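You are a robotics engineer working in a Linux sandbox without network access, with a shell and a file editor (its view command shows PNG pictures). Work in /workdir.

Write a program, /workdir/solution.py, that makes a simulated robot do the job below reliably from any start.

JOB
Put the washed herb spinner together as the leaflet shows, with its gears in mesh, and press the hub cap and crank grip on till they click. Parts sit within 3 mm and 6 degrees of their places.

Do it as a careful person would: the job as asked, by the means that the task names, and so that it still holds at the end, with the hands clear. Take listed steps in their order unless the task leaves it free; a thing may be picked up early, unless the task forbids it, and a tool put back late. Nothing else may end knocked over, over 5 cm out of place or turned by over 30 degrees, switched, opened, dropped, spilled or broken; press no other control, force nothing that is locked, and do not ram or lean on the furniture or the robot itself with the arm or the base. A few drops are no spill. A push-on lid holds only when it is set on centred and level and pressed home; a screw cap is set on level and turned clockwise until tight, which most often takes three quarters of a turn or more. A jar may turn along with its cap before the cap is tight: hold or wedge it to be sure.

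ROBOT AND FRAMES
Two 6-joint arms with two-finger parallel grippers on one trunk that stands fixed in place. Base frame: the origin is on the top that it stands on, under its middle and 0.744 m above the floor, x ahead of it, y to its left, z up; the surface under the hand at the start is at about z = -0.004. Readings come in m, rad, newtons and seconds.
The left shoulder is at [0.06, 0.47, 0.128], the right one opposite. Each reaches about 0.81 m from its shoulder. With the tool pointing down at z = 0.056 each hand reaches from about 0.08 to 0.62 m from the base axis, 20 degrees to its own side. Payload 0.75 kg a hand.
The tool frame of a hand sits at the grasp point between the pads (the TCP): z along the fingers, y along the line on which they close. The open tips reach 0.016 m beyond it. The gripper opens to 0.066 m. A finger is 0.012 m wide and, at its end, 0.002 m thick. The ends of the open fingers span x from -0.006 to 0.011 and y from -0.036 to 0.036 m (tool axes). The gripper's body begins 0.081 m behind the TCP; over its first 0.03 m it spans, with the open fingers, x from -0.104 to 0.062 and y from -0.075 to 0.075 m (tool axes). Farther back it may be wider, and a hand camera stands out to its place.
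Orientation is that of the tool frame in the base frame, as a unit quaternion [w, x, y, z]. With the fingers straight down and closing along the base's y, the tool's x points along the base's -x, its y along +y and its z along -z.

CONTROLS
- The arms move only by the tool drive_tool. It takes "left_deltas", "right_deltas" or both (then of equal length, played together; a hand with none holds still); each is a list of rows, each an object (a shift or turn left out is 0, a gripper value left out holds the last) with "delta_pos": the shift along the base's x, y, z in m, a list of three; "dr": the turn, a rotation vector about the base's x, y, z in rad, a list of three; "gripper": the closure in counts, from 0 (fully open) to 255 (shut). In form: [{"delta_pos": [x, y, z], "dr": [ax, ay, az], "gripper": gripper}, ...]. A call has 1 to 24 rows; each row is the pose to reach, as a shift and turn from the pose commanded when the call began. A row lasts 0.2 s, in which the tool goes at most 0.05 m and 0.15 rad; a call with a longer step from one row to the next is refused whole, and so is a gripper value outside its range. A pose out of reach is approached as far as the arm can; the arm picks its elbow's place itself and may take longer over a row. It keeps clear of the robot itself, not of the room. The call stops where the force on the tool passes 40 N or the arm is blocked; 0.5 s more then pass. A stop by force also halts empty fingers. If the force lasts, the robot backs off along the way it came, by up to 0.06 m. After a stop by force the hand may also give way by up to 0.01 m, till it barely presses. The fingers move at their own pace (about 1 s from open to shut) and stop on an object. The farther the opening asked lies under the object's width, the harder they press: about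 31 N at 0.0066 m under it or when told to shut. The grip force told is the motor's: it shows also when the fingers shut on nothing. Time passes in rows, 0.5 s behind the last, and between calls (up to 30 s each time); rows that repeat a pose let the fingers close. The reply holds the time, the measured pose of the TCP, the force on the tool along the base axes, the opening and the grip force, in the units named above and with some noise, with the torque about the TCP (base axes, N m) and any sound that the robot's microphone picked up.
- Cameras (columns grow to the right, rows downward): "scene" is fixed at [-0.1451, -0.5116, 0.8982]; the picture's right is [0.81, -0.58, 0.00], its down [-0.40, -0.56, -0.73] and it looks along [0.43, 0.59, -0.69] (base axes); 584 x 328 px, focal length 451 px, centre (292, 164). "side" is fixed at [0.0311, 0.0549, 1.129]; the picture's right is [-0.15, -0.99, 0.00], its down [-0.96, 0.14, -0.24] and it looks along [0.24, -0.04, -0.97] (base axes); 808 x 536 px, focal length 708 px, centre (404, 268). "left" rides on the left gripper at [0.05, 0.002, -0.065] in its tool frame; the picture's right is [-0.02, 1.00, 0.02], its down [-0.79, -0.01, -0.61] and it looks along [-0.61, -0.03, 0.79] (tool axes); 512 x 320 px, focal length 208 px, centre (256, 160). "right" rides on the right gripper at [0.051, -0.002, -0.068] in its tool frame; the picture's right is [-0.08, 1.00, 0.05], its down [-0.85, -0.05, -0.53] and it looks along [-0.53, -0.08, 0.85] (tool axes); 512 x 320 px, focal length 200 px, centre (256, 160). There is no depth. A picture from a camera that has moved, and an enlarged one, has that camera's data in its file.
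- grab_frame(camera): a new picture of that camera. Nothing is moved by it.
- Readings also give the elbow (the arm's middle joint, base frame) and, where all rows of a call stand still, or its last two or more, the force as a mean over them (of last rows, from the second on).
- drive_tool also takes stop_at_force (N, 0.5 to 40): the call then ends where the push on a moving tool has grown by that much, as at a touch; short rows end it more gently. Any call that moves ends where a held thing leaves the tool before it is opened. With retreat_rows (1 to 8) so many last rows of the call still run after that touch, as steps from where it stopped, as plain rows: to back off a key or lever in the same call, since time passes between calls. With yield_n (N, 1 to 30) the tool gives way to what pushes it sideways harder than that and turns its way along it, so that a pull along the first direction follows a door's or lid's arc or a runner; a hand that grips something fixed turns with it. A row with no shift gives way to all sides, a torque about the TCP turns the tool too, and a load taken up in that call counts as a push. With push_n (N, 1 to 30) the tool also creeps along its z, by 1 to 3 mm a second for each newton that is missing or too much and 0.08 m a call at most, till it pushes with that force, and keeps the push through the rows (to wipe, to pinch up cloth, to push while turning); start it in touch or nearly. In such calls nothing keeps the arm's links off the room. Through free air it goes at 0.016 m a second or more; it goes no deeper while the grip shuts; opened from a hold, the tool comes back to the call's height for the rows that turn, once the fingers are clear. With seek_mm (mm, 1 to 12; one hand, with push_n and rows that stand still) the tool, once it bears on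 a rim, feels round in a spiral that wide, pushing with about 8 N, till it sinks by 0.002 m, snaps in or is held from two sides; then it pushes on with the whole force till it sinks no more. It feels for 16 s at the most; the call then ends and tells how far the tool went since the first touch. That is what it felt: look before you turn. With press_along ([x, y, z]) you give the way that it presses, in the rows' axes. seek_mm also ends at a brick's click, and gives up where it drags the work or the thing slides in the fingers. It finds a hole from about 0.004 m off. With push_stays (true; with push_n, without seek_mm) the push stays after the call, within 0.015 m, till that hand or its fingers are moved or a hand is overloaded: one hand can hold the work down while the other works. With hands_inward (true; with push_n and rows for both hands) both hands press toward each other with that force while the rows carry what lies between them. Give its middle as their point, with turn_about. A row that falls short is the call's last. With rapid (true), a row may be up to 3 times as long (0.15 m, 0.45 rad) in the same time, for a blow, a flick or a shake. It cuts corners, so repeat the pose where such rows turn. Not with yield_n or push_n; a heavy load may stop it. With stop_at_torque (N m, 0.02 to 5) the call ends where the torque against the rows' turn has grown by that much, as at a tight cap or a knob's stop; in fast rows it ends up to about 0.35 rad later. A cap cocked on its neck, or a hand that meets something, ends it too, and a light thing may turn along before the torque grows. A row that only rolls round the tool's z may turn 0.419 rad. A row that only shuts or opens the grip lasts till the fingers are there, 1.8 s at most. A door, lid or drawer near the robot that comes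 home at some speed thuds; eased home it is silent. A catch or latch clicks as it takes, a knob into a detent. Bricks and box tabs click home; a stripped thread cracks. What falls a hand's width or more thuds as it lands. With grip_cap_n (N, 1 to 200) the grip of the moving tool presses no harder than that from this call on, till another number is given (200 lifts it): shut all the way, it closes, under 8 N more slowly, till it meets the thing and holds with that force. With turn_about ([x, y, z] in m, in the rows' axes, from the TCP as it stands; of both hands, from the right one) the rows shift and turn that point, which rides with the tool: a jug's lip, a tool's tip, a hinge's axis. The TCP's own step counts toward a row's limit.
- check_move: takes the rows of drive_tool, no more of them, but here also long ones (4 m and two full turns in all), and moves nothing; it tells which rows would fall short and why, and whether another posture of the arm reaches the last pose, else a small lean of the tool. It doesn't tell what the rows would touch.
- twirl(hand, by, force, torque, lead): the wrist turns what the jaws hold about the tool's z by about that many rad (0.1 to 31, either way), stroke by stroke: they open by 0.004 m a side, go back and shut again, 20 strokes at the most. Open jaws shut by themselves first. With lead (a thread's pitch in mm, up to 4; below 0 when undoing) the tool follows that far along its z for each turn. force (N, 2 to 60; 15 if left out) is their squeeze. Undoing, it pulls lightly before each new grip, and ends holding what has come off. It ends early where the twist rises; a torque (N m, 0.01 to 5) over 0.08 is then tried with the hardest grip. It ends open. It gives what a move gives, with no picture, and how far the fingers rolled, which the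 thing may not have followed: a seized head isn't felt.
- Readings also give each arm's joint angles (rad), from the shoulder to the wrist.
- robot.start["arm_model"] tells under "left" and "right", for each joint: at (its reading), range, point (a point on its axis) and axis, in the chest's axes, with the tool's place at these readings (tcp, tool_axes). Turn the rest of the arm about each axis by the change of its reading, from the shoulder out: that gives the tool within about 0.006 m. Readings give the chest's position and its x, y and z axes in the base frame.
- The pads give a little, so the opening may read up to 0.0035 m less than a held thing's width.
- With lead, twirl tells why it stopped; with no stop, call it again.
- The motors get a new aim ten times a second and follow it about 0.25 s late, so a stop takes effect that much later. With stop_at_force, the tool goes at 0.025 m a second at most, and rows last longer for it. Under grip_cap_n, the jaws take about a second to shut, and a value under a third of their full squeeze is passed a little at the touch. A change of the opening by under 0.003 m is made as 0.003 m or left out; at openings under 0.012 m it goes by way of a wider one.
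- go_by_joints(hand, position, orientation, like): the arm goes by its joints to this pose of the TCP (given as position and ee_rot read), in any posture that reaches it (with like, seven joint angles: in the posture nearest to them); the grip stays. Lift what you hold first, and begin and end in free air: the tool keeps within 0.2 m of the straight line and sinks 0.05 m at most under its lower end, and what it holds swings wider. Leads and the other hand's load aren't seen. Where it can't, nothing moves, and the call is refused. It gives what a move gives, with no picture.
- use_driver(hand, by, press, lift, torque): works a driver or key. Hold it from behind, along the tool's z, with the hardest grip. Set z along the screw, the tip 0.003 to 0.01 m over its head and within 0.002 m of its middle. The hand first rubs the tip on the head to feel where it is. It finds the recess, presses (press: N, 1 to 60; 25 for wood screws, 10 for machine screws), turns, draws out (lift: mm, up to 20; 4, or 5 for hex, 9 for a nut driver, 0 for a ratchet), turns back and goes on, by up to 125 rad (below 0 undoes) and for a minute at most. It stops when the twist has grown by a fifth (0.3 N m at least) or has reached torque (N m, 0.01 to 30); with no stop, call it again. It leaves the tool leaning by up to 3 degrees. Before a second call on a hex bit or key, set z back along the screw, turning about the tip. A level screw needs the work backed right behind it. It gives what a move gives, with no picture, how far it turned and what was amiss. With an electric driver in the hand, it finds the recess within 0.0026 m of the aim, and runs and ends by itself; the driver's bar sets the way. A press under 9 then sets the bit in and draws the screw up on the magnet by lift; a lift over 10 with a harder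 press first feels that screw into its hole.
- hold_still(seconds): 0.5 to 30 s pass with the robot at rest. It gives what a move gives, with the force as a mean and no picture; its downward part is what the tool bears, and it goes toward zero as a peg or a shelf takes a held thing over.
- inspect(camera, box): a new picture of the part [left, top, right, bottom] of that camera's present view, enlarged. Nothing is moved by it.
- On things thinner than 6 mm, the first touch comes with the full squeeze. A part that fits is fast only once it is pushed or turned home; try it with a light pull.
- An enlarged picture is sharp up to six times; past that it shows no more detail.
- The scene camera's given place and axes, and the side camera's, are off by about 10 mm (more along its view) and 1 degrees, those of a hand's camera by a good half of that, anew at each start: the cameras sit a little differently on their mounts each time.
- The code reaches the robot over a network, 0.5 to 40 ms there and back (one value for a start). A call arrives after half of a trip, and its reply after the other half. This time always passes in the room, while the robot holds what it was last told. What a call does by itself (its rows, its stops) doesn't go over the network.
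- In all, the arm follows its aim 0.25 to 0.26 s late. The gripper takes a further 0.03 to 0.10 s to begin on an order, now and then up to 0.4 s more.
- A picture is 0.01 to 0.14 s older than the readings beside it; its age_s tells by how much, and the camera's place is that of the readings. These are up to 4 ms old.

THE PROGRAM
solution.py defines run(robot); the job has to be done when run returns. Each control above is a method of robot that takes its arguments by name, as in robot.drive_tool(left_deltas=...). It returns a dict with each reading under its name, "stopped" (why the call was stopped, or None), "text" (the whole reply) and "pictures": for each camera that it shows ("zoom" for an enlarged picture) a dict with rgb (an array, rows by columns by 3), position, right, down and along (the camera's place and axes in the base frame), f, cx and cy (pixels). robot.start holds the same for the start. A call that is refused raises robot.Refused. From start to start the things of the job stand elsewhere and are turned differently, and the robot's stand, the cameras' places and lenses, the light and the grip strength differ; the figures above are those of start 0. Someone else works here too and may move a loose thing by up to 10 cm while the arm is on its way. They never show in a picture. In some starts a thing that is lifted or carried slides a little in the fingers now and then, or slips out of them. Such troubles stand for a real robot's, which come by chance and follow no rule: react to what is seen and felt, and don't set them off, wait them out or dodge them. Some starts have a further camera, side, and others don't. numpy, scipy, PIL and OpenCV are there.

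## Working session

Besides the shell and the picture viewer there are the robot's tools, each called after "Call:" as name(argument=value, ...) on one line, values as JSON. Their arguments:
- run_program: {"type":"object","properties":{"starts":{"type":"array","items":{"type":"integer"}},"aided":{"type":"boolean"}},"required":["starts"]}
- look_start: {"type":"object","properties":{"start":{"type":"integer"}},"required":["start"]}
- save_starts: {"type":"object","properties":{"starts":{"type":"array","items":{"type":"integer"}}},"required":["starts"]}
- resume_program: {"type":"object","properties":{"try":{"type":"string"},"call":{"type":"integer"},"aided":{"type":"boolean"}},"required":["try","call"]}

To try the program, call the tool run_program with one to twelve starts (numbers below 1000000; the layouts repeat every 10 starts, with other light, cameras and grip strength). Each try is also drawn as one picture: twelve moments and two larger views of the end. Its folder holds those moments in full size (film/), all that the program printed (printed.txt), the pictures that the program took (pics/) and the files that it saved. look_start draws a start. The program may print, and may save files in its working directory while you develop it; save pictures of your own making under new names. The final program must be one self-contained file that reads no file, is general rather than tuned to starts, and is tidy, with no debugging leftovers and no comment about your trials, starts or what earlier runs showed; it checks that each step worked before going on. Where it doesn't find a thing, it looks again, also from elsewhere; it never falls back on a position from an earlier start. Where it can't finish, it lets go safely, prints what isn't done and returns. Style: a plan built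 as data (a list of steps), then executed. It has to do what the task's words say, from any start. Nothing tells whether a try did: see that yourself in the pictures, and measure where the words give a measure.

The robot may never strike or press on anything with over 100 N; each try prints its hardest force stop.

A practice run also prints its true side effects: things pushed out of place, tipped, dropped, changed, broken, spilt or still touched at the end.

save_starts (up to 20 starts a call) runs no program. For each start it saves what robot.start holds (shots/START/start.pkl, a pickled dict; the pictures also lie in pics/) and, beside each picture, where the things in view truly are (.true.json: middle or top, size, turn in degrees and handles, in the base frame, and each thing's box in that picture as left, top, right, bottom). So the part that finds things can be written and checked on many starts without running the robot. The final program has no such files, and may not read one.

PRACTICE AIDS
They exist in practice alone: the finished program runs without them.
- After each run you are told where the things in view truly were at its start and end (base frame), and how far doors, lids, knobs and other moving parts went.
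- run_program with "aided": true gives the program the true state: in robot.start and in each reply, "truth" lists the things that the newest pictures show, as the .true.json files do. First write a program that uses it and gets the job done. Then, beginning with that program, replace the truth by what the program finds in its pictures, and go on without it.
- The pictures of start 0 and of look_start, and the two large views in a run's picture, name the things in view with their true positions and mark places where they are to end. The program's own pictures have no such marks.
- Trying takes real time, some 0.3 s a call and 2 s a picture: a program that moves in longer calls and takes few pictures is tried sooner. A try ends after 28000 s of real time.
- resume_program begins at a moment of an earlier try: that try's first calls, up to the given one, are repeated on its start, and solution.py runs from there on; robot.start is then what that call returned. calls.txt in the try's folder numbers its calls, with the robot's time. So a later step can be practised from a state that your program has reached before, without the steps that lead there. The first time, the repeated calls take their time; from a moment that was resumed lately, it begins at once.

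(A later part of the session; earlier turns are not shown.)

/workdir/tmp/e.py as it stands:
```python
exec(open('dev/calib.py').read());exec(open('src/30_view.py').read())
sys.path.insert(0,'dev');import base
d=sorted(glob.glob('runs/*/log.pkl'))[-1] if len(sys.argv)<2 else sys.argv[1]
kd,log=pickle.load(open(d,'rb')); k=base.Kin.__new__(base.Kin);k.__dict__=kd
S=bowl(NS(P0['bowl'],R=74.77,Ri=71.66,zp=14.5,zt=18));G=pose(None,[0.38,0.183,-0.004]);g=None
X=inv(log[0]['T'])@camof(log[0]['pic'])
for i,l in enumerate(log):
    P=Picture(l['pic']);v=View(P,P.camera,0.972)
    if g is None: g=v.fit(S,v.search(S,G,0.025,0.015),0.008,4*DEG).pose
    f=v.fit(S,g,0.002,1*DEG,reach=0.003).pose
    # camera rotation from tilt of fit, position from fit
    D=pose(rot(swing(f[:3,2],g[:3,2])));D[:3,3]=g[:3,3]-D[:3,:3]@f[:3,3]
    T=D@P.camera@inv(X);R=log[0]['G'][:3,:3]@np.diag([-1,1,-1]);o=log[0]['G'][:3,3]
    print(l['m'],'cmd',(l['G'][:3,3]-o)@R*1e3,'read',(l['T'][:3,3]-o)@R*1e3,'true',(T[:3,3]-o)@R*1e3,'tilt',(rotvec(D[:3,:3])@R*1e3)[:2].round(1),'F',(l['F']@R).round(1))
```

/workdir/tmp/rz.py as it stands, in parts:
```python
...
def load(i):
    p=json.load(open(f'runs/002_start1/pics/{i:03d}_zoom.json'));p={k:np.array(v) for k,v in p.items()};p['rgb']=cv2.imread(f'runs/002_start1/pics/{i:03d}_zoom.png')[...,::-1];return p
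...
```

```bash
cd /workdir; python3 tmp/e.py | tr -d '[]' | tr -s ' '
```

```text
a cmd 0. 0. 0. read -3.28 -1.07 -5.3 true -3.28 -1.07 -5.3 tilt 0. 0. F 0.5 0.1 0.1
a cmd 0.25 0. 0. read -3.28 -1.07 -5.3 true -3.29 -1.07 -5.3 tilt 0. -0.1 F 0.3 0.1 -0.1
a cmd 0.5 -0. 0. read -3.28 -1.07 -5.3 true -3.28 -1.06 -5.28 tilt -0. 0. F 0.4 -0. 0.1
a cmd 0.75 0. 0. read -3.28 -1.07 -5.3 true -3.31 -1.1 -5.3 tilt 0.3 -0.4 F -2.5 -0.3 -0.8
a cmd 1. -0. 0. read -3.28 -1.07 -5.3 true -3.32 -1.12 -5.29 tilt 0.6 -0.4 F -2.8 -0.4 -1. 
a cmd 1.25 0. 0. read -3.28 -1.07 -5.3 true -3.29 -1.1 -5.26 tilt 0.5 -0.2 F -2.8 -0.1 -0.9
a cmd 1.5 -0. 0. read -3.14 -1.08 -5.1 true -3.14 -1.04 -5.18 tilt -0.5 0.2 F -6.2 -0.1 -1.9
a cmd 1.75 0. 0. read -3.14 -1.08 -5.1 true -3.11 -1.05 -5.16 tilt -0.3 0.4 F -6.4 0.3 -2. 
a cmd 2. 0. 0. read -2.44 -1.14 -3.8 true -2.48 -1.03 -3.95 tilt -1.3 1.2 F -6.5 -0.2 -1.9
a cmd 2.25 -0. 0. read -2.44 -1.14 -3.8 true -2.47 -1.04 -3.94 tilt -1.2 1.4 F -6.5 0. -2. 
a cmd 2.5 0. 0. read -2.44 -1.14 -3.8 true -2.45 -1.04 -3.92 tilt -1.2 1.4 F -6.8 -0.1 -1.6
a cmd 2.25 -0. 0. read -2.44 -1.14 -3.8 true -2.43 -1.03 -3.92 tilt -1.3 1.6 F -6.8 -0.2 -1.6
a cmd 2. 0. 0. read -2.44 -1.14 -3.8 true -2.45 -1.04 -3.92 tilt -1.2 1.3 F -6.9 0.2 -1.6
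a cmd 1.75 0. 0. read -2.44 -1.14 -3.8 true -2.45 -1.05 -3.91 tilt -1. 1.2 F -3.8 -0. -0.7
a cmd 1.5 -0. 0. read -2.44 -1.14 -3.8 true -2.46 -1.05 -3.92 tilt -1.1 1.2 F -3.6 -0.1 -0.6
a cmd 1.25 0. 0. read -2.44 -1.14 -3.8 true -2.44 -1.03 -3.91 tilt -1.3 1.4 F -3.5 0. -0.5
a cmd 1. -0. 0. read -2.44 -1.14 -3.8 true -2.48 -1.05 -3.93 tilt -1.1 0.9 F -3.5 -0. -0.5
a cmd 0.75 0. 0. read -2.44 -1.14 -3.8 true -2.44 -1.05 -3.9 tilt -1. 1.3 F -3.4 0.2 -0.5
a cmd 0.5 -0. 0. read -2.22 -1.09 -3.8 true -2.23 -1.05 -3.91 tilt -1.3 1.5 F 0. -0.1 0.3
a cmd 0.25 0. 0. read -2.22 -1.09 -3.8 true -2.26 -1.07 -3.91 tilt -1.1 1.2 F 0.1 0.1 0.6
a cmd 0. 0. 0. read -2.22 -1.09 -3.8 true -2.25 -1.04 -3.92 tilt -1.4 1.3 F 0.1 0. 0.4
a cmd -0.25 -0. 0. read -2.02 -1.18 -3.8 true -2.01 -1.1 -3.9 tilt -1.1 1.6 F 3. -0.2 1.1
a cmd -0.5 0. 0. read -2.08 -1.1 -4.1 true -2.17 -1.08 -4.26 tilt -1.2 1. F 5. -0.3 1.6
a cmd -0.75 -0. 0. read -2.08 -1.1 -4.1 true -2.18 -1.08 -4.27 tilt -1.3 0.9 F 5.3 -0.3 1.5
a cmd -1. 0. 0. read -2.08 -1.1 -4.1 true -2.19 -1.08 -4.26 tilt -1.2 0.8 F 5.2 -0.1 1.6
a cmd -1.25 -0. 0. read -2.08 -1.1 -4.1 true -2.17 -1.06 -4.25 tilt -1.4 1.1 F 5.1 -0.3 1.4
a cmd -1.5 0. 0. read -2.22 -1.09 -4.7 true -2.32 -1.07 -4.67 tilt -1.3 0.9 F 5.5 -0.4 1.4
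a cmd -1.75 -0. 0. read -3.58 -1.19 -5.7 true -3.45 -1.05 -5.76 tilt -0.4 -0.3 F 6.6 -0.1 0.7
a cmd -2. -0. 0. read -3.58 -1.19 -5.8 true -3.46 -1.04 -5.77 tilt -0.5 -0.5 F 6.8 -0.1 0.9
a cmd -2.25 0. 0. read -4.02 -1.43 -6.7 true -3.88 -1.13 -6.83 tilt 0.9 0.3 F 6.8 -0.2 0.8
a cmd -2.5 -0. 0. read -4.02 -1.43 -6.7 true -3.86 -1.1 -6.83 tilt 0.7 0.6 F 6.9 -0.3 0.8
b cmd 0. 0. 0. read -1.87 -1.19 -1. true -1.52 -1.05 -1.02 tilt -2.2 2. F 1.6 -0.6 2. 
b cmd 0. 0. 0. read -1.59 -1.21 -0.7 true -1.16 -1.05 -0.73 tilt -2.4 2.2 F 1.8 -0.6 2.1
b cmd 0. 0. 0. read -1.36 -1.02 -0.3 true -1.21 -1.07 -0.33 tilt -2. 1.6 F 2.4 0.2 1.9
b cmd 0. 0. 0. read -1.93 -0.97 -1.2 true -1.89 -1.04 -1.23 tilt -1.7 1.2 F 2.8 -0.7 2.9
b cmd 0. 0. 0. read -1.43 -0.94 -1.3 true -1.29 -1.02 -1.27 tilt -2.5 2.5 F 1.6 0.1 1.9
b cmd 0. 0. 0. read -1.43 -0.94 -0.9 true -1.33 -1.02 -0.96 tilt -2.4 2.2 F 2.3 -1. 1.9
b cmd 0. 0. 0. read -1.52 -1.15 -0.7 true -1.39 -1.01 -0.56 tilt -2.2 1.9 F 1.6 0.2 2.1
b cmd 0. 0. 0. read -1.52 -1.15 -0.6 true -1.42 -1.05 -0.51 tilt -1.8 1.4 F 2.2 0.2 2.6
c cmd 0. 0. 0. read -2.17 -1.31 -1.4 true -1.95 -1.06 -1.45 tilt -1.2 1.1 F 2.8 0.5 0.9
c cmd 0. 0. 0. read -1.67 -1.28 -0.9 true -1.3 -0.99 -0.95 tilt -2.4 2.5 F 1.7 -0.8 3.2
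c cmd 0. 0. 0. read -2.09 -1.24 -1.2 true -1.83 -1.02 -1.26 tilt -1.8 1.1 F 2.6 1.1 1.3
c cmd 0. 0. 0. read -1.71 -0.92 -0.7 true -1.58 -1.01 -0.62 tilt -2.1 1.2 F 2.7 0.5 2. 
c cmd 0. 0. 0. read -2.08 -1.1 -1.9 true -1.9 -1.01 -1.82 tilt -2. 1.2 F 1.9 -0.4 2.7
c cmd 0. 0. 0. read -1.66 -1.14 -0.2 true -1.14 -1.04 -0.26 tilt -2.2 1.9 F 0.8 0.1 2.8
c cmd 0. 0. 0. read -1.52 -1.15 0. true -1.1 -1.09 -0.06 tilt -1.7 1.5 F 1.9 -1.4 1.9
c cmd 0. 0. 0. read -1.52 -1.15 -0.6 true -1.09 -1.09 -0.58 tilt -1.8 1.5 F 2.3 0. 2. 
d cmd 0. 0. -1. read -1.52 -1.15 -0.8 true -1.16 -1.07 -0.85 tilt -1.9 1.7 F 1.7 0.2 2.9
d cmd 0. 0. -2. read -1.43 -0.94 -1.5 true -1.11 -1.06 -1.76 tilt -2.4 2.4 F 1.2 -0.5 2.6
d cmd 0. 0. -3. read -1.52 -1.15 -2.3 true -1.25 -1.07 -2.51 tilt -2.6 1.9 F 1.3 0.7 2.6
d cmd 0. 0. -4. read -1.72 -1.06 -3. true -1.27 -1.05 -3.11 tilt -2.7 1.8 F 0.9 0.2 2.2
d cmd 0. 0. -5. read -1.8 -1.12 -4.6 true -1.4 -1.1 -4.5 tilt -2.6 1.8 F 0.3 0.3 3. 
d cmd 0. 0. -6. read -1.8 -1.12 -5. true -1.45 -1.1 -4.95 tilt -2.7 1.7 F 1.1 -0.2 3.3
d cmd 0. 0. -7. read -1.92 -0.83 -5.5 true -1.65 -1.13 -5.53 tilt -2.3 0.5 F 0.8 0.1 2.5
d cmd 0. 0. -8. read -2.09 -1.24 -6.8 true -1.82 -1.21 -6.97 tilt -1.2 0.7 F 0.6 -1. 2.3
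d cmd 0. 0. -9. read -2.02 -1.18 -8.2 true -2.07 -1.23 -8.29 tilt -1.3 0.4 F 0.7 0.4 2.1
d cmd 0. 0. -10. read -2.02 -1.18 -8.3 true -2.08 -1.25 -8.3 tilt -1.1 0.3 F 1.6 -0.8 2.4
d cmd 0. 0. -11. read -1.53 -1.29 -9.8 true -1.59 -1.34 -9.72 tilt -0.7 -0.7 F 0.1 -0.2 2.5
d cmd 0. 0. -12. read -1.86 -1.05 -10.8 true -1.83 -1.33 -10.69 tilt -0.8 -0.1 F 0.9 0.6 2.1
e cmd 0. 0. 0. read -4.24 0.22 -6.3 true -4.06 0.37 -6.24 tilt -0.3 0.7 F 1.7 0.5 -0.1
e cmd -0. 0.5 0. read -4.24 0.22 -6.3 true -4.06 0.35 -6.23 tilt 0.1 0.7 F 1.8 -0.1 -0.9
e cmd -0. 1. 0. read -4.24 0.22 -6.3 true -4.09 0.36 -6.25 tilt -0.3 0.3 F 2. -0.4 -0.5
e cmd -0. 1.5 0. read -4.24 0.22 -6.3 true -4.09 0.36 -6.23 tilt -0.1 0.3 F 0.7 -0.6 -0.3
e cmd 0. 2. 0. read -4.24 0.22 -6.3 true -4.09 0.35 -6.25 tilt -0.1 0.3 F -2.5 -0. -1.3
e cmd -0. 2.5 0. read -4.24 0.22 -6.3 true -4.1 0.37 -6.25 tilt -0.4 0.2 F -1.6 -1.2 -1.1
e cmd 0. 3. 0. read -4.24 0.22 -6.3 true -4.1 0.35 -6.24 tilt -0.1 0.2 F -1.7 0.4 -0.8
e cmd -0. 3.5 0. read -4.15 0.42 -6.3 true -4.06 0.54 -6.23 tilt 0. 0.5 F -1.3 -1.1 -1.5
e cmd -0. 4. 0. read -4.15 0.42 -6.3 true -4.08 0.53 -6.22 tilt 0.1 0.1 F -1.1 -0.7 -1.8
e cmd -0. 4.5 0. read -4.2 1.56 -6.3 true -3.9 1.83 -6.23 tilt -0.1 1.1 F -0.7 -1.2 -0.8
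e cmd 0. 5. 0. read -4.2 1.56 -6.3 true -3.91 1.83 -6.24 tilt -0.1 1. F -1.3 -0.5 -0.9
e cmd -0. 5.5 0. read -4.2 1.56 -6.3 true -3.91 1.85 -6.23 tilt 0.2 0.7 F 1.5 -1.1 -1.6
e cmd 0. 5. 0. read -4.26 1.64 -6.3 true -3.9 1.92 -6.23 tilt -0.2 0.9 F 2.6 -0.3 0. 
e cmd -0. 4.5 0. read -3.62 1.66 -6.3 true -3.27 1.9 -6.25 tilt -0.7 0.8 F 3. 0.6 0.8
e cmd -0. 4. 0. read -3.62 1.66 -6.3 true -3.29 1.86 -6.25 tilt -0.3 0.6 F 2.6 -0.2 0.8
e cmd -0. 3.5 0. read -3.76 1.67 -6.3 true -3.45 1.89 -6.25 tilt -0.5 0.9 F 0.2 -1.9 -1.5
e cmd 0. 3. 0. read -3.76 1.67 -6.3 true -3.46 1.88 -6.24 tilt -0.4 0.7 F 0.3 -0.7 -0.6
e cmd -0. 2.5 0. read -3.76 1.67 -6.3 true -3.45 1.88 -6.24 tilt -0.3 0.9 F -0.1 -0.5 -1.4
e cmd 0. 2. 0. read -3.76 1.67 -6.3 true -3.46 1.87 -6.24 tilt -0.2 0.8 F 0.4 0.3 -1.6
e cmd -0. 1.5 0. read -3.76 1.67 -6.3 true -3.44 1.89 -6.23 tilt -0.4 1. F 0.8 -0.2 -0.6
e cmd -0. 1. 0. read -4.04 1.69 -6.3 true -3.74 1.91 -6.24 tilt -0.3 1. F -3.4 0.3 -3. 
e cmd -0. 0.5 0. read -4.04 1.69 -6.3 true -3.74 1.91 -6.24 tilt -0.3 1. F -4. 0.7 -2.2
e cmd 0. 0. 0. read -4.04 1.69 -6.3 true -3.75 1.9 -6.23 tilt -0. 0.9 F -3.3 -0. -1.3
e cmd 0. -0.5 0. read -4.01 1.19 -6.3 true -3.76 1.45 -6.22 tilt -0.3 1.3 F -3.5 0.1 -1.9
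e cmd 0. -1. 0. read -3.92 0.62 -6.2 true -3.85 0.91 -6.23 tilt -0.2 0.8 F 0.4 0.9 -0.2
e cmd 0. -1.5 0. read -3.96 0.19 -6.2 true -3.91 0.4 -6.21 tilt -0. 0.4 F -0.3 0.3 -0.5
e cmd -0. -2. 0. read -4.34 -0.13 -6.1 true -3.95 -0.11 -6.19 tilt 0.2 1. F 0.2 0.3 -1.4
e cmd 0. -2.5 0. read -4.34 -0.13 -6.1 true -3.96 -0.1 -6.2 tilt 0. 0.9 F -0.3 1.2 -1.2
e cmd -0. -3. 0. read -4.3 -0.49 -6.1 true -3.98 -0.43 -6.2 tilt -0. 0.8 F -3.7 0.5 -0.8
e cmd 0. -3.5 0. read -4.32 -0.77 -6.1 true -4.01 -0.76 -6.2 tilt -0. 0.8 F -4.3 0.7 -1.8
e cmd 0. -4. 0. read -4.09 -1.36 -6.4 true -4.05 -1.24 -6.14 tilt 0.4 0.4 F -4.1 1.5 -2.5
e cmd 0. -4.5 0. read -4.12 -1.78 -6.4 true -4.09 -1.52 -6.17 tilt -0.4 0.2 F -2.9 1.5 -2.6
e cmd -0. -5. 0. read -4.03 -3.14 -6.3 true -4.33 -3.04 -6.16 tilt 0.7 -0.9 F -0.3 0.8 -0.3
e cmd 0. -5.5 0. read -4.04 -3.28 -6.3 true -4.28 -3.13 -6.16 tilt 0.1 0. F -4.2 0.9 -2.5
```

```bash
cd /workdir
cat > tmp/b.py <<'E'
import pickle,numpy as np,cv2
fl=pickle.load(open('runs/008_start0/fing.pkl','rb'))
print([(l['h'],l['w']) for l in fl], {k:v for k,v in fl[0]['zoom'].items() if k in('f','cx','cy')})
g=lambda I:(255*(I/255.)**0.55).astype(np.uint8)
cv2.imwrite('tmp/a.png',g(np.vstack([np.hstack([fl[i][k]['rgb'] for i in ii]) for k,ii in (('pic',(0,2,4)),('zoom',(0,2,4)),('pic',(6,8,10)),('zoom',(6,8,10)))]))[...,::-1])
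E
python3 tmp/b.py
```

```text
[('left', 0.0661), ('left', 0.043), ('left', 0.022), ('left', 0.0079), ('left', 0.0), ('left', 0.0661), ('right', 0.0661), ('right', 0.043), ('right', 0.022), ('right', 0.0079), ('right', 0.0), ('right', 0.0661)] {'f': 443.4, 'cx': 234.7, 'cy': 149.3}
```

View /workdir/tmp/a.png

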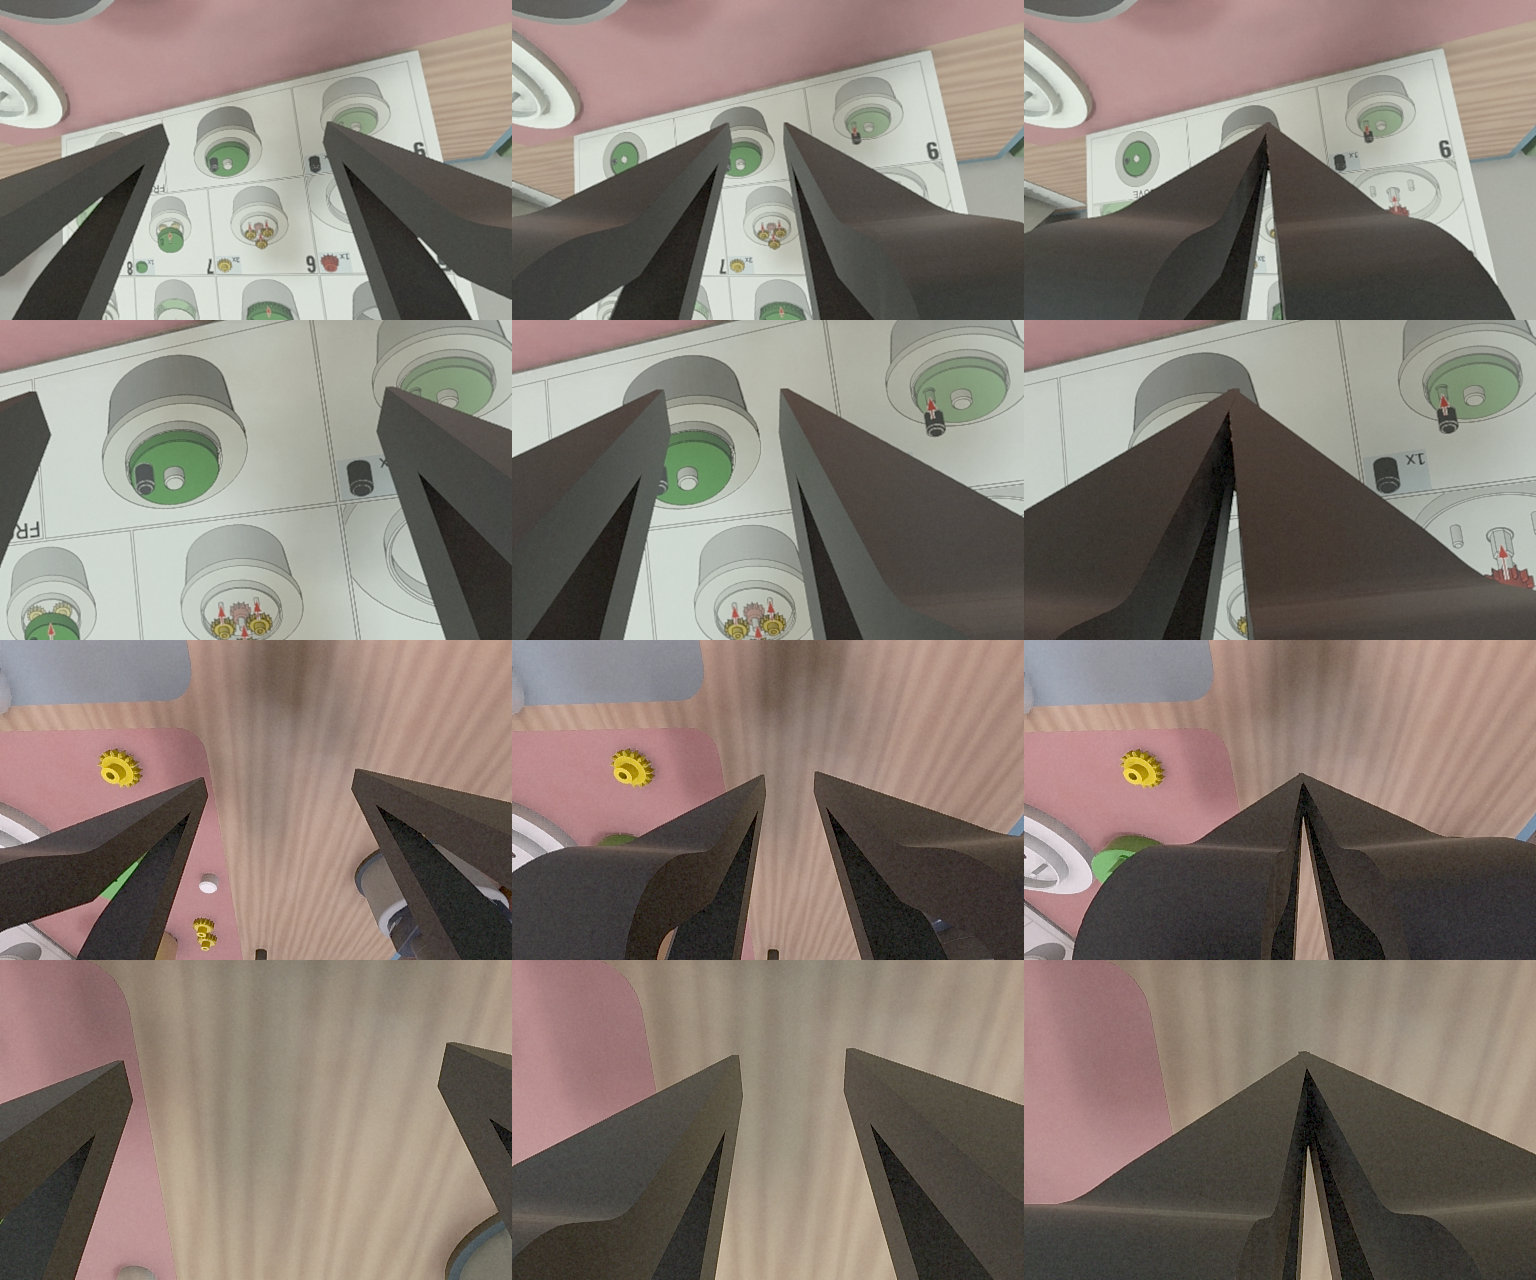

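```bash
cd /workdir && ls -la . src dev tmp runs && wc -l src/* dev/*.py
```

```text
.:
total 48
drwxr-xr-x  9 agent agent 4096 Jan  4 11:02 .
drwxr-xr-x 22 root  root  4096 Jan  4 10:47 ..
drwxr-xr-x  2 agent agent 4096 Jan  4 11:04 dev
drwxr-xr-x  2 agent agent 4096 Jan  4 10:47 pics
drwxr-xr-x 11 agent agent 4096 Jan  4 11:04 runs
drwxr-xr-x 22 agent agent 4096 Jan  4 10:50 shots
-rw-r--r--  1 agent agent 4302 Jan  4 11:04 solution.py
drwxr-xr-x  2 agent agent 4096 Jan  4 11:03 src
drwxr-xr-x  3 agent agent 4096 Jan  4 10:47 start0
drwxr-xr-x  2 agent agent 4096 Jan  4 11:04 tmp

dev:
total 36
drwxr-xr-x 2 agent agent 4096 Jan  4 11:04 .
drwxr-xr-x 9 agent agent 4096 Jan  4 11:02 ..
-rw-r--r-- 1 agent agent 2604 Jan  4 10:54 base.py
-rw-r--r-- 1 agent agent 3361 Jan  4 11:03 calib.py
-rw-r--r-- 1 agent agent  559 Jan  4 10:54 e1.py
-rw-r--r-- 1 agent agent 1253 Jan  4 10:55 e2.py
-rw-r--r-- 1 agent agent  684 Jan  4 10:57 e3.py
-rw-r--r-- 1 agent agent 1810 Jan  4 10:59 e4.py
-rw-r--r-- 1 agent agent 1698 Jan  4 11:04 e5.py

runs:
total 44
drwxr-xr-x 11 agent agent 4096 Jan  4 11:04 .
drwxr-xr-x  9 agent agent 4096 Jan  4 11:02 ..
drwxr-xr-x  4 agent agent 4096 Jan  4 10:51 002_start1
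drwxr-xr-x  4 agent agent 4096 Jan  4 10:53 003_start0
drwxr-xr-x  4 agent agent 4096 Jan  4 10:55 004_start0
drwxr-xr-x  4 agent agent 4096 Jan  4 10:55 004_start1
drwxr-xr-x  4 agent agent 4096 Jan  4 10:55 004_start3
drwxr-xr-x  4 agent agent 4096 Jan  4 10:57 005_start0
drwxr-xr-x  4 agent agent 4096 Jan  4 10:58 006_start0
drwxr-xr-x  4 agent agent 4096 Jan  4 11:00 007_start0
drwxr-xr-x  4 agent agent 4096 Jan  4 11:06 008_start0

src:
total 28
drwxr-xr-x 2 agent agent  4096 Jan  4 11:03 .
drwxr-xr-x 9 agent agent  4096 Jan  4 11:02 ..
-rw-r--r-- 1 agent agent  2121 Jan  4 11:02 10_head.py
-rw-r--r-- 1 agent agent  3352 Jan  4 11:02 20_shape.py
-rw-r--r-- 1 agent agent 10265 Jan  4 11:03 30_view.py

tmp:
total 77860
drwxr-xr-x 2 agent agent     4096 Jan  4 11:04 .
drwxr-xr-x 9 agent agent     4096 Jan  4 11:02 ..
-rw-r--r-- 1 agent agent  2746413 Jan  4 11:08 a.png
-rw-r--r-- 1 agent agent      370 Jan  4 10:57 a.py
-rw-r--r-- 1 agent agent  2447101 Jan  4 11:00 b.png
-rw-r--r-- 1 agent agent      407 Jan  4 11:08 b.py
-rw-r--r-- 1 agent agent  1706311 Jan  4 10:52 c.png
-rw-r--r-- 1 agent agent      979 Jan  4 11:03 c.py
-rw-r--r-- 1 agent agent 20624257 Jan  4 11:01 cal1.pkl
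-rw-r--r-- 1 agent agent     2585 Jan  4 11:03 d.py
-rw-r--r-- 1 agent agent      976 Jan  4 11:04 e.py
-rw-r--r-- 1 agent agent  1601610 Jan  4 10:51 m_scene0.png
-rw-r--r-- 1 agent agent  1549027 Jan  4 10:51 m_scene1.png
-rw-r--r-- 1 agent agent  3502040 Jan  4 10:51 m_side0.png
-rw-r--r-- 1 agent agent  3209289 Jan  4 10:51 m_side1.png
-rw-r--r-- 1 agent agent      330 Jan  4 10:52 mont.py
-rw-r--r-- 1 agent agent 42286130 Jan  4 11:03 res.pkl
-rw-r--r-- 1 agent agent     2995 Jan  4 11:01 rz.py
   80 src/10_head.py
   68 src/20_shape.py
  181 src/30_view.py
   53 dev/base.py
   42 dev/calib.py
   10 dev/e1.py
   22 dev/e2.py
   13 dev/e3.py
   33 dev/e4.py
   27 dev/e5.py
  529 total
```

```bash
cd /workdir && cat src/10_head.py src/20_shape.py src/30_view.py
```

```text
"""Puts the herb spinner together: basket, drive plate, lid, pinion, idlers, crank wheel, hub cap, crank grip.

Each part is found by its colour and then measured by fitting its known outline to the hand camera's
pictures. The held part and its seat are measured in the same view, so the arm's own errors cancel.
"""
from dataclasses import dataclass, field

import cv2
import numpy as np
from scipy import ndimage
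from scipy.spatial.transform import Rotation

MM = 1e-3
DEG = np.pi / 180
UP = np.array([0.0, 0.0, 1.0])
norm, inv = np.linalg.norm, np.linalg.inv


# ---------------------------------------------------------------- geometry

def rot(vector):
    return Rotation.from_rotvec(np.array(vector, float)).as_matrix()


def rot_z(angle):
    return rot(UP * angle)


def rotvec(matrix):
    return Rotation.from_matrix(matrix).as_rotvec()


def pose(rotation=None, position=None):
    result = np.eye(4)
    if rotation is not None:
        result[:3, :3] = rotation
    if position is not None:
        result[:3, 3] = position
    return result


def apply(frame, points):
    return np.asarray(points) @ frame[:3, :3].T + frame[:3, 3]


def shifted(frame, shift):
    return pose(frame[:3, :3], frame[:3, 3] + shift)


def nudged(frame, change):
    """The frame, shifted by change[:3] and turned about its own origin by change[3:]."""
    return pose(rot(change[3:6]) @ frame[:3, :3], frame[:3, 3] + change[:3])


def difference(goal, frame):
    return np.r_[goal[:3, 3] - frame[:3, 3], rotvec(goal[:3, :3] @ frame[:3, :3].T)]


def unit(vector):
    return vector / (norm(vector, axis=-1, keepdims=True) + 1e-12)


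def swing(a, b):
    """The least turn that takes direction a to direction b, as a rotation vector."""
    axis = np.cross(a, b)
    return unit(axis) * np.arctan2(norm(axis), np.dot(a, b))


def wrap(angle, period=2 * np.pi):
    return (angle + period / 2) % period - period / 2


def bearing(vector):
    return np.arctan2(vector[1], vector[0])


def polar(radius, angle, height=0.0):
    return np.stack(np.broadcast_arrays(radius * np.cos(angle), radius * np.sin(angle), height), -1)


# ---------------------------------------------------------------- shapes of the parts

class Shape:
    """A part's sharp edges and opaque faces, in mm about its own axis, from its foot up."""

    def __init__(self):
        self.points, self.tangents, self.tags = np.zeros((0, 3)), np.zeros((0, 3)), []
        self.faces, self.flanks = [], []

    def _add(self, points, tangents, tag):
        self.points = np.vstack([self.points, points])
        self.tangents = np.vstack([self.tangents, np.broadcast_to(tangents, points.shape)])
        self.tags += [tag] * len(points)

    def lathe(self, tag, profile, rims=(), flanks=(), at=(0.0, 0.0)):
        """Adds a turned body: its (radius, height) profile, and which corners and stretches show as edges."""
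        for i in rims:
            radius, height = profile[i]
            count = 24 if radius < 5.8 else 56 if radius < 20 else 140
            angles = (np.arange(count) + 0.5) * 2 * np.pi / count
            self._add(polar(radius, angles, height) + [*at[:2], 0], polar(1, angles + np.pi / 2), tag)
        faces = [(*at[:2], *a, *b) for a, b in zip(profile, profile[1:])]
        self.faces += faces
        self.flanks += [(faces[i], tag) for i in flanks]
        return self

    def line(self, tag, a, b, count):
        a, b = np.array(a, float), np.array(b, float)
        self._add(a + np.outer((np.arange(count) + 1) / (count + 1), b - a), unit(b - a), tag)
        return self

    def outline(self, eye):
        """Points, directions and tags of all edges, with the flanks' outlines as seen from eye."""
        points, tangents, tags = [self.points], [self.tangents], list(self.tags)
        shares = np.linspace(0.1, 0.9, 9)
        for (x, y, r0, z0, r1, z1), tag in self.flanks:
            toward = eye[:2] - (x, y)
            cosine = (r0 + (r1 - r0) * (eye[2] - z0) / (z1 - z0)) / (norm(toward) + 1e-9)
            if abs(cosine) < 0.95:
                for angle in bearing(toward) + np.array([-1, 1]) * np.arccos(cosine):
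                    a, b = polar(r0, angle, z0), polar(r1, angle, z1)
                    points.append(a + np.outer(shares, b - a) + (x, y, 0))
                    tangents.append(np.tile(unit(b - a), (len(shares), 1)))
                    tags += [tag] * len(shares)
        return np.vstack(points), np.vstack(tangents), np.array(tags)

    def hides(self, points, eye):
        """Which of the points a face of this shape hides from eye."""
        x, y, r0, z0, r1, z1 = np.array(self.faces, float).T
        ray = unit(eye - points)
        dx, dy, dz = ray.T[:, :, None]
        px, py, pz = points[:, :1] - x, points[:, 1:2] - y, points[:, 2:] - z0
        flat = z0 == z1
        rise = np.where(flat, 1.0, z1 - z0)
        slope = (r1 - r0) / rise
        with np.errstate(all="ignore"):
            t = -pz / dz
            radius = np.hypot(px + t * dx, py + t * dy)
            hit = flat & (t > 0.6) & ((radius - r0) * (radius - r1) < 0)
            level = r0 + slope * pz
            a = dx * dx + dy * dy - (slope * dz) ** 2
            b = px * dx + py * dy - level * slope * dz
            root = np.sqrt(b * b - a * (px * px + py * py - level * level))
            for t in ((-b - root) / a, (-b + root) / a):
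                hit |= ~flat & (t > 0.6) & (np.abs((pz + t * dz) / rise - 0.5) < 0.5)
        return hit.any(1)


# ---------------------------------------------------------------- measuring in pictures

class Picture:
    def __init__(self, data):
        self.rgb = cv2.GaussianBlur(np.asarray(data["rgb"], np.float32), (0, 0), 0.7)
        self.f, self.centre = float(data["f"]), np.array([data["cx"], data["cy"]], float) - 0.5
        self.size = np.array(self.rgb.shape[1::-1])
        axes = np.array([data["right"], data["down"], data["along"]]).T
        self.camera = pose(Rotation.from_matrix(axes).as_matrix(), data["position"])

    def project(self, local):
        return local[..., :2] / np.maximum(local[..., 2:], 1e-3) * self.f + self.centre

    def shows(self, pixels, margin=3):
        return ((pixels > margin) & (pixels < self.size - 1 - margin)).all(-1)

    def sample(self, pixels, image=None):
        pixels = np.asarray(pixels, np.float32)
        return cv2.remap(self.rgb if image is None else image, pixels[..., 0], pixels[..., 1],
                         cv2.INTER_LINEAR, borderMode=cv2.BORDER_REPLICATE)

    def edges_across(self, pixels, normals, reach):
        """Offsets (px) and strengths (0 to 1) of the clearest edges along each normal."""
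        steps = np.arange(-reach - 4, reach + 5)
        line = pixels[:, None] + steps[:, None] * normals[:, None]
        along = normals[:, None, ::-1] * (1, -1)
        colour = np.mean([self.sample(line + k * along) for k in (-2, -1, 0, 1, 2)], 0)
        slope = (colour[:, 2:] - colour[:, :-2]) / 2
        size = norm(slope, axis=-1)
        before, middle, after = size[:, 2:-4], size[:, 3:-3], size[:, 4:-2]
        sharp = np.minimum(middle, norm(slope[:, 3:-3] - (slope[:, :-6] + slope[:, 6:]) / 2, axis=-1))
        sharp = sharp / (1.0 + 0.008 * colour[:, 4:-4].mean(-1))
        strength = np.where((middle > before) & (middle >= after), sharp ** 2 / (sharp ** 2 + 2 * sharp + 1.5), 0)
        offset = steps[4:-4] + 0.5 * (before - after) / np.minimum(before - 2 * middle + after, -1e-6)
        best = np.argsort(-strength, 1)[:, :5]
        return np.take_along_axis(offset, best, 1), np.take_along_axis(strength, best, 1)


@dataclass
class Fit:
    pose: np.ndarray
    score: float = 0.0
    count: int = 0
    scores: dict = field(default_factory=dict)
    spread: np.ndarray = field(default_factory=lambda: np.eye(6))


class View:
    """The pictures taken from one place of a camera, and the fitting of shapes to them."""

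    def __init__(self, picture, camera, scale):
        self.pictures, self.camera, self.scale = [picture], camera, scale * MM
        self.screens = []

    def screen(self, shape, frame, scale=None):
        """Declares a body that hides what lies behind it."""
        self.screens.append((shape, inv(frame), scale or self.scale))

    def hidden(self, points):
        hidden = np.zeros(len(points), bool)
        for shape, back, scale in self.screens:
            hidden |= shape.hides(apply(back, points) / scale, apply(back, self.camera[:3, 3]) / scale)
        return hidden

    def local(self, points):
        return (points - self.camera[:3, 3]) @ self.camera[:3, :3]

    def outline(self, shape, frame, only=None):
        """The visible edge points of a shape at this pose, with their directions and tags."""
        eye = apply(inv(frame), self.camera[:3, 3]) / self.scale
        points, tangents, tags = shape.outline(eye)
        world = apply(frame, points * self.scale)
        keep = self.pictures[0].shows(self.pictures[0].project(self.local(world)))
        if only is not None:
            keep &= np.isin(tags, only)
        keep[keep] = ~shape.hides(points[keep], eye) & ~self.hidden(world[keep])
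        return world[keep], tangents[keep] @ frame[:3, :3].T, tags[keep]

    def edges(self, points, tangents, reach):
        """For each point: the direction across its edge, the offsets (m) and strengths of edges seen there, and the blur."""
        local, heading = self.local(points), tangents @ self.camera[:3, :3]
        flat = local[:, :2] / local[:, 2:]
        normals = unit(heading[:, :2] - flat * heading[:, 2:])[:, ::-1] * (1, -1)
        across = np.c_[normals, -(normals * flat).sum(1)] @ self.camera[:3, :3].T
        offsets, strengths, blur = np.zeros((len(points), 5)), np.zeros((len(points), 5)), np.ones(len(points))
        left = np.ones(len(points), bool)
        for picture in sorted(self.pictures, key=lambda p: -p.f):
            pixels = picture.project(local)
            mine = left & picture.shows(pixels)
            if mine.any():
                grain = local[mine, 2] / picture.f
                width = int(np.clip(reach / np.median(grain), 3, 60))
                found, strengths[mine] = picture.edges_across(pixels[mine], normals[mine], width)
                offsets[mine], blur[mine] = found * grain[:, None], np.hypot(0.55 * grain, 0.08 * MM)
                left &= ~mine
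        return across, offsets, strengths, blur

    def support(self, shape, frame, only=None, slack=0.0):
        """How well the picture's edges bear out the shape at this pose, from 0 to 1."""
        points, tangents, _ = self.outline(shape, frame, only)
        if len(points) < 4:
            return 0.0
        _, offsets, strengths, blur = self.edges(points, tangents, 2 * slack)
        width = np.hypot(blur, slack)[:, None]
        return float((strengths * np.exp(-0.5 * (offsets / width) ** 2)).max(1).sum() / (len(points) + 6))

    def _settle(self, shape, frame, prior, stiffness, reach, only):
        """One round of fitting: edges are gathered once, and several starts are annealed onto them."""
        points, tangents, tags = self.outline(shape, frame, only)
        if len(points) < 12:
            return Fit(frame)
        across, offsets, strengths, blur = self.edges(points, tangents, reach)
        slope = np.c_[across, np.cross(points - frame[:3, 3], across)]
        home = difference(prior, frame)
        loose = inv(slope.T @ slope / (len(points) * (reach / 6) ** 2) + stiffness)
        starts = 16 if reach > 1.2 * MM else 1
        change = np.random.default_rng(0).standard_normal((starts, 6)) @ np.linalg.cholesky(loose).T
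        change[0] = 0
        for share in np.r_[np.geomspace(0.3, 0.02, 10), 0, 0, 0]:
            width = np.hypot(blur, reach * share)
            miss = offsets - (change @ slope.T)[..., None]
            pull = strengths * np.exp(-0.5 * (miss / width[:, None]) ** 2)
            nearest = pull.argmax(-1)[..., None]
            weight = np.take_along_axis(pull, nearest, -1)[..., 0]
            weighted = slope.T * (weight / width ** 2)[:, None]
            hessian = weighted @ slope + stiffness
            push = weighted @ np.take_along_axis(miss, nearest, -1) + ((home - change) @ stiffness)[..., None]
            change = change + np.linalg.solve(hessian, push)[..., 0]
        strain = (((change - home) @ stiffness) * (change - home)).sum(1)
        best = np.argmax(weight.sum(1) - strain / 2)
        scores = {tag: float(weight[best, tags == tag].mean()) for tag in set(tags.tolist())}
        return Fit(nudged(frame, change[best]), float(weight[best].mean()), len(points), scores, inv(hessian[best]))

    def fit(self, shape, guess, shift, tilt, spin=0.01 * DEG, only=None, reach=None):
        """Fits a shape's pose, given a guess and its likely errors in place, tilt and turn about its axis."""
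        axes = guess[:3, :3]
        stiffness = np.zeros((6, 6))
        stiffness[:3, :3] = axes @ np.diag(np.ones(3) / np.square(shift)) @ axes.T
        stiffness[3:, 3:] = axes @ np.diag(1 / np.square([tilt, tilt, spin])) @ axes.T
        result, reach = Fit(guess), reach or min(2.5 * np.max(shift), 8 * MM)
        for width in (reach, reach / 2, min(reach / 4, 1.1 * MM), 0.4 * MM):
            result = self._settle(shape, result.pose, guess, stiffness, width, only)
        return result

    def search(self, shape, guess, radius, depth, only=None):
        """The pose, shifted across and along the line of sight, at which the shape's edges match best."""
        points, tangents, _ = self.outline(shape, guess, only)
        if len(points) < 12:
            return guess
        thin = slice(None, None, len(points) // 200 + 1)
        local, heading = self.local(points[thin]), tangents[thin] @ self.camera[:3, :3]
        picture = max((p for p in self.pictures if p.shows(p.project(local)).mean() > 0.8), key=lambda p: p.f)
        ray = unit(local.mean(0))
        step = max(radius / 14, 0.8 * norm(local.mean(0)) / picture.f)
        heading = heading[:, :2] - local[:, :2] / local[:, 2:] * heading[:, 2:]
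        bins = np.round((np.arctan2(heading[:, 1], heading[:, 0]) / np.pi + 0.5) * 6).astype(int) % 6
        maps = self._edge_maps(picture, 0.7 * step * picture.f / np.median(local[:, 2]))
        side = unit(np.cross(ray, (0, 1, 0)))
        across, along = np.arange(-radius, radius + step / 2, step), np.linspace(-depth, depth, 7)
        shifts = np.stack(np.meshgrid(across, across, along), -1).reshape(-1, 3) @ [side, np.cross(ray, side), ray]
        pixels = np.clip(np.round(picture.project(local + shifts[:, None])), 0, picture.size - 1).astype(int)
        best = maps[bins, pixels[..., 1], pixels[..., 0]].sum(1).argmax()
        return shifted(guess, self.camera[:3, :3] @ shifts[best])

    @staticmethod
    def _edge_maps(picture, blur):
        fine = picture.rgb - cv2.GaussianBlur(picture.rgb, (0, 0), 3)
        dx, dy = cv2.Sobel(fine, -1, 1, 0) / 8, cv2.Sobel(fine, -1, 0, 1) / 8
        floor = 1.5 + 0.02 * picture.rgb.mean(-1)
        sizes = np.array([norm(dx * np.cos(a) + dy * np.sin(a), axis=-1) for a in np.arange(6) * np.pi / 6])
        maps = (sizes - sizes.mean(0)) / (sizes.max(0) + floor)
        maps[:, [0, -1]], maps[:, :, [0, -1]] = 0, 0
        return np.array([cv2.GaussianBlur(m, (0, 0), max(blur, 0.6)) for m in maps])

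    def spin(self, shape, frame, tag, period, steps, slack):
        """The pose, turned about its axis, at which the tagged edges match best, and by what lead."""
        angles = (np.arange(steps) / steps - 0.5) * period
        scores = np.array([self.support(shape, frame @ pose(rot_z(a)), [tag], slack) for a in angles])
        return frame @ pose(rot_z(angles[scores.argmax()])), float(scores.max() - np.median(scores))
```

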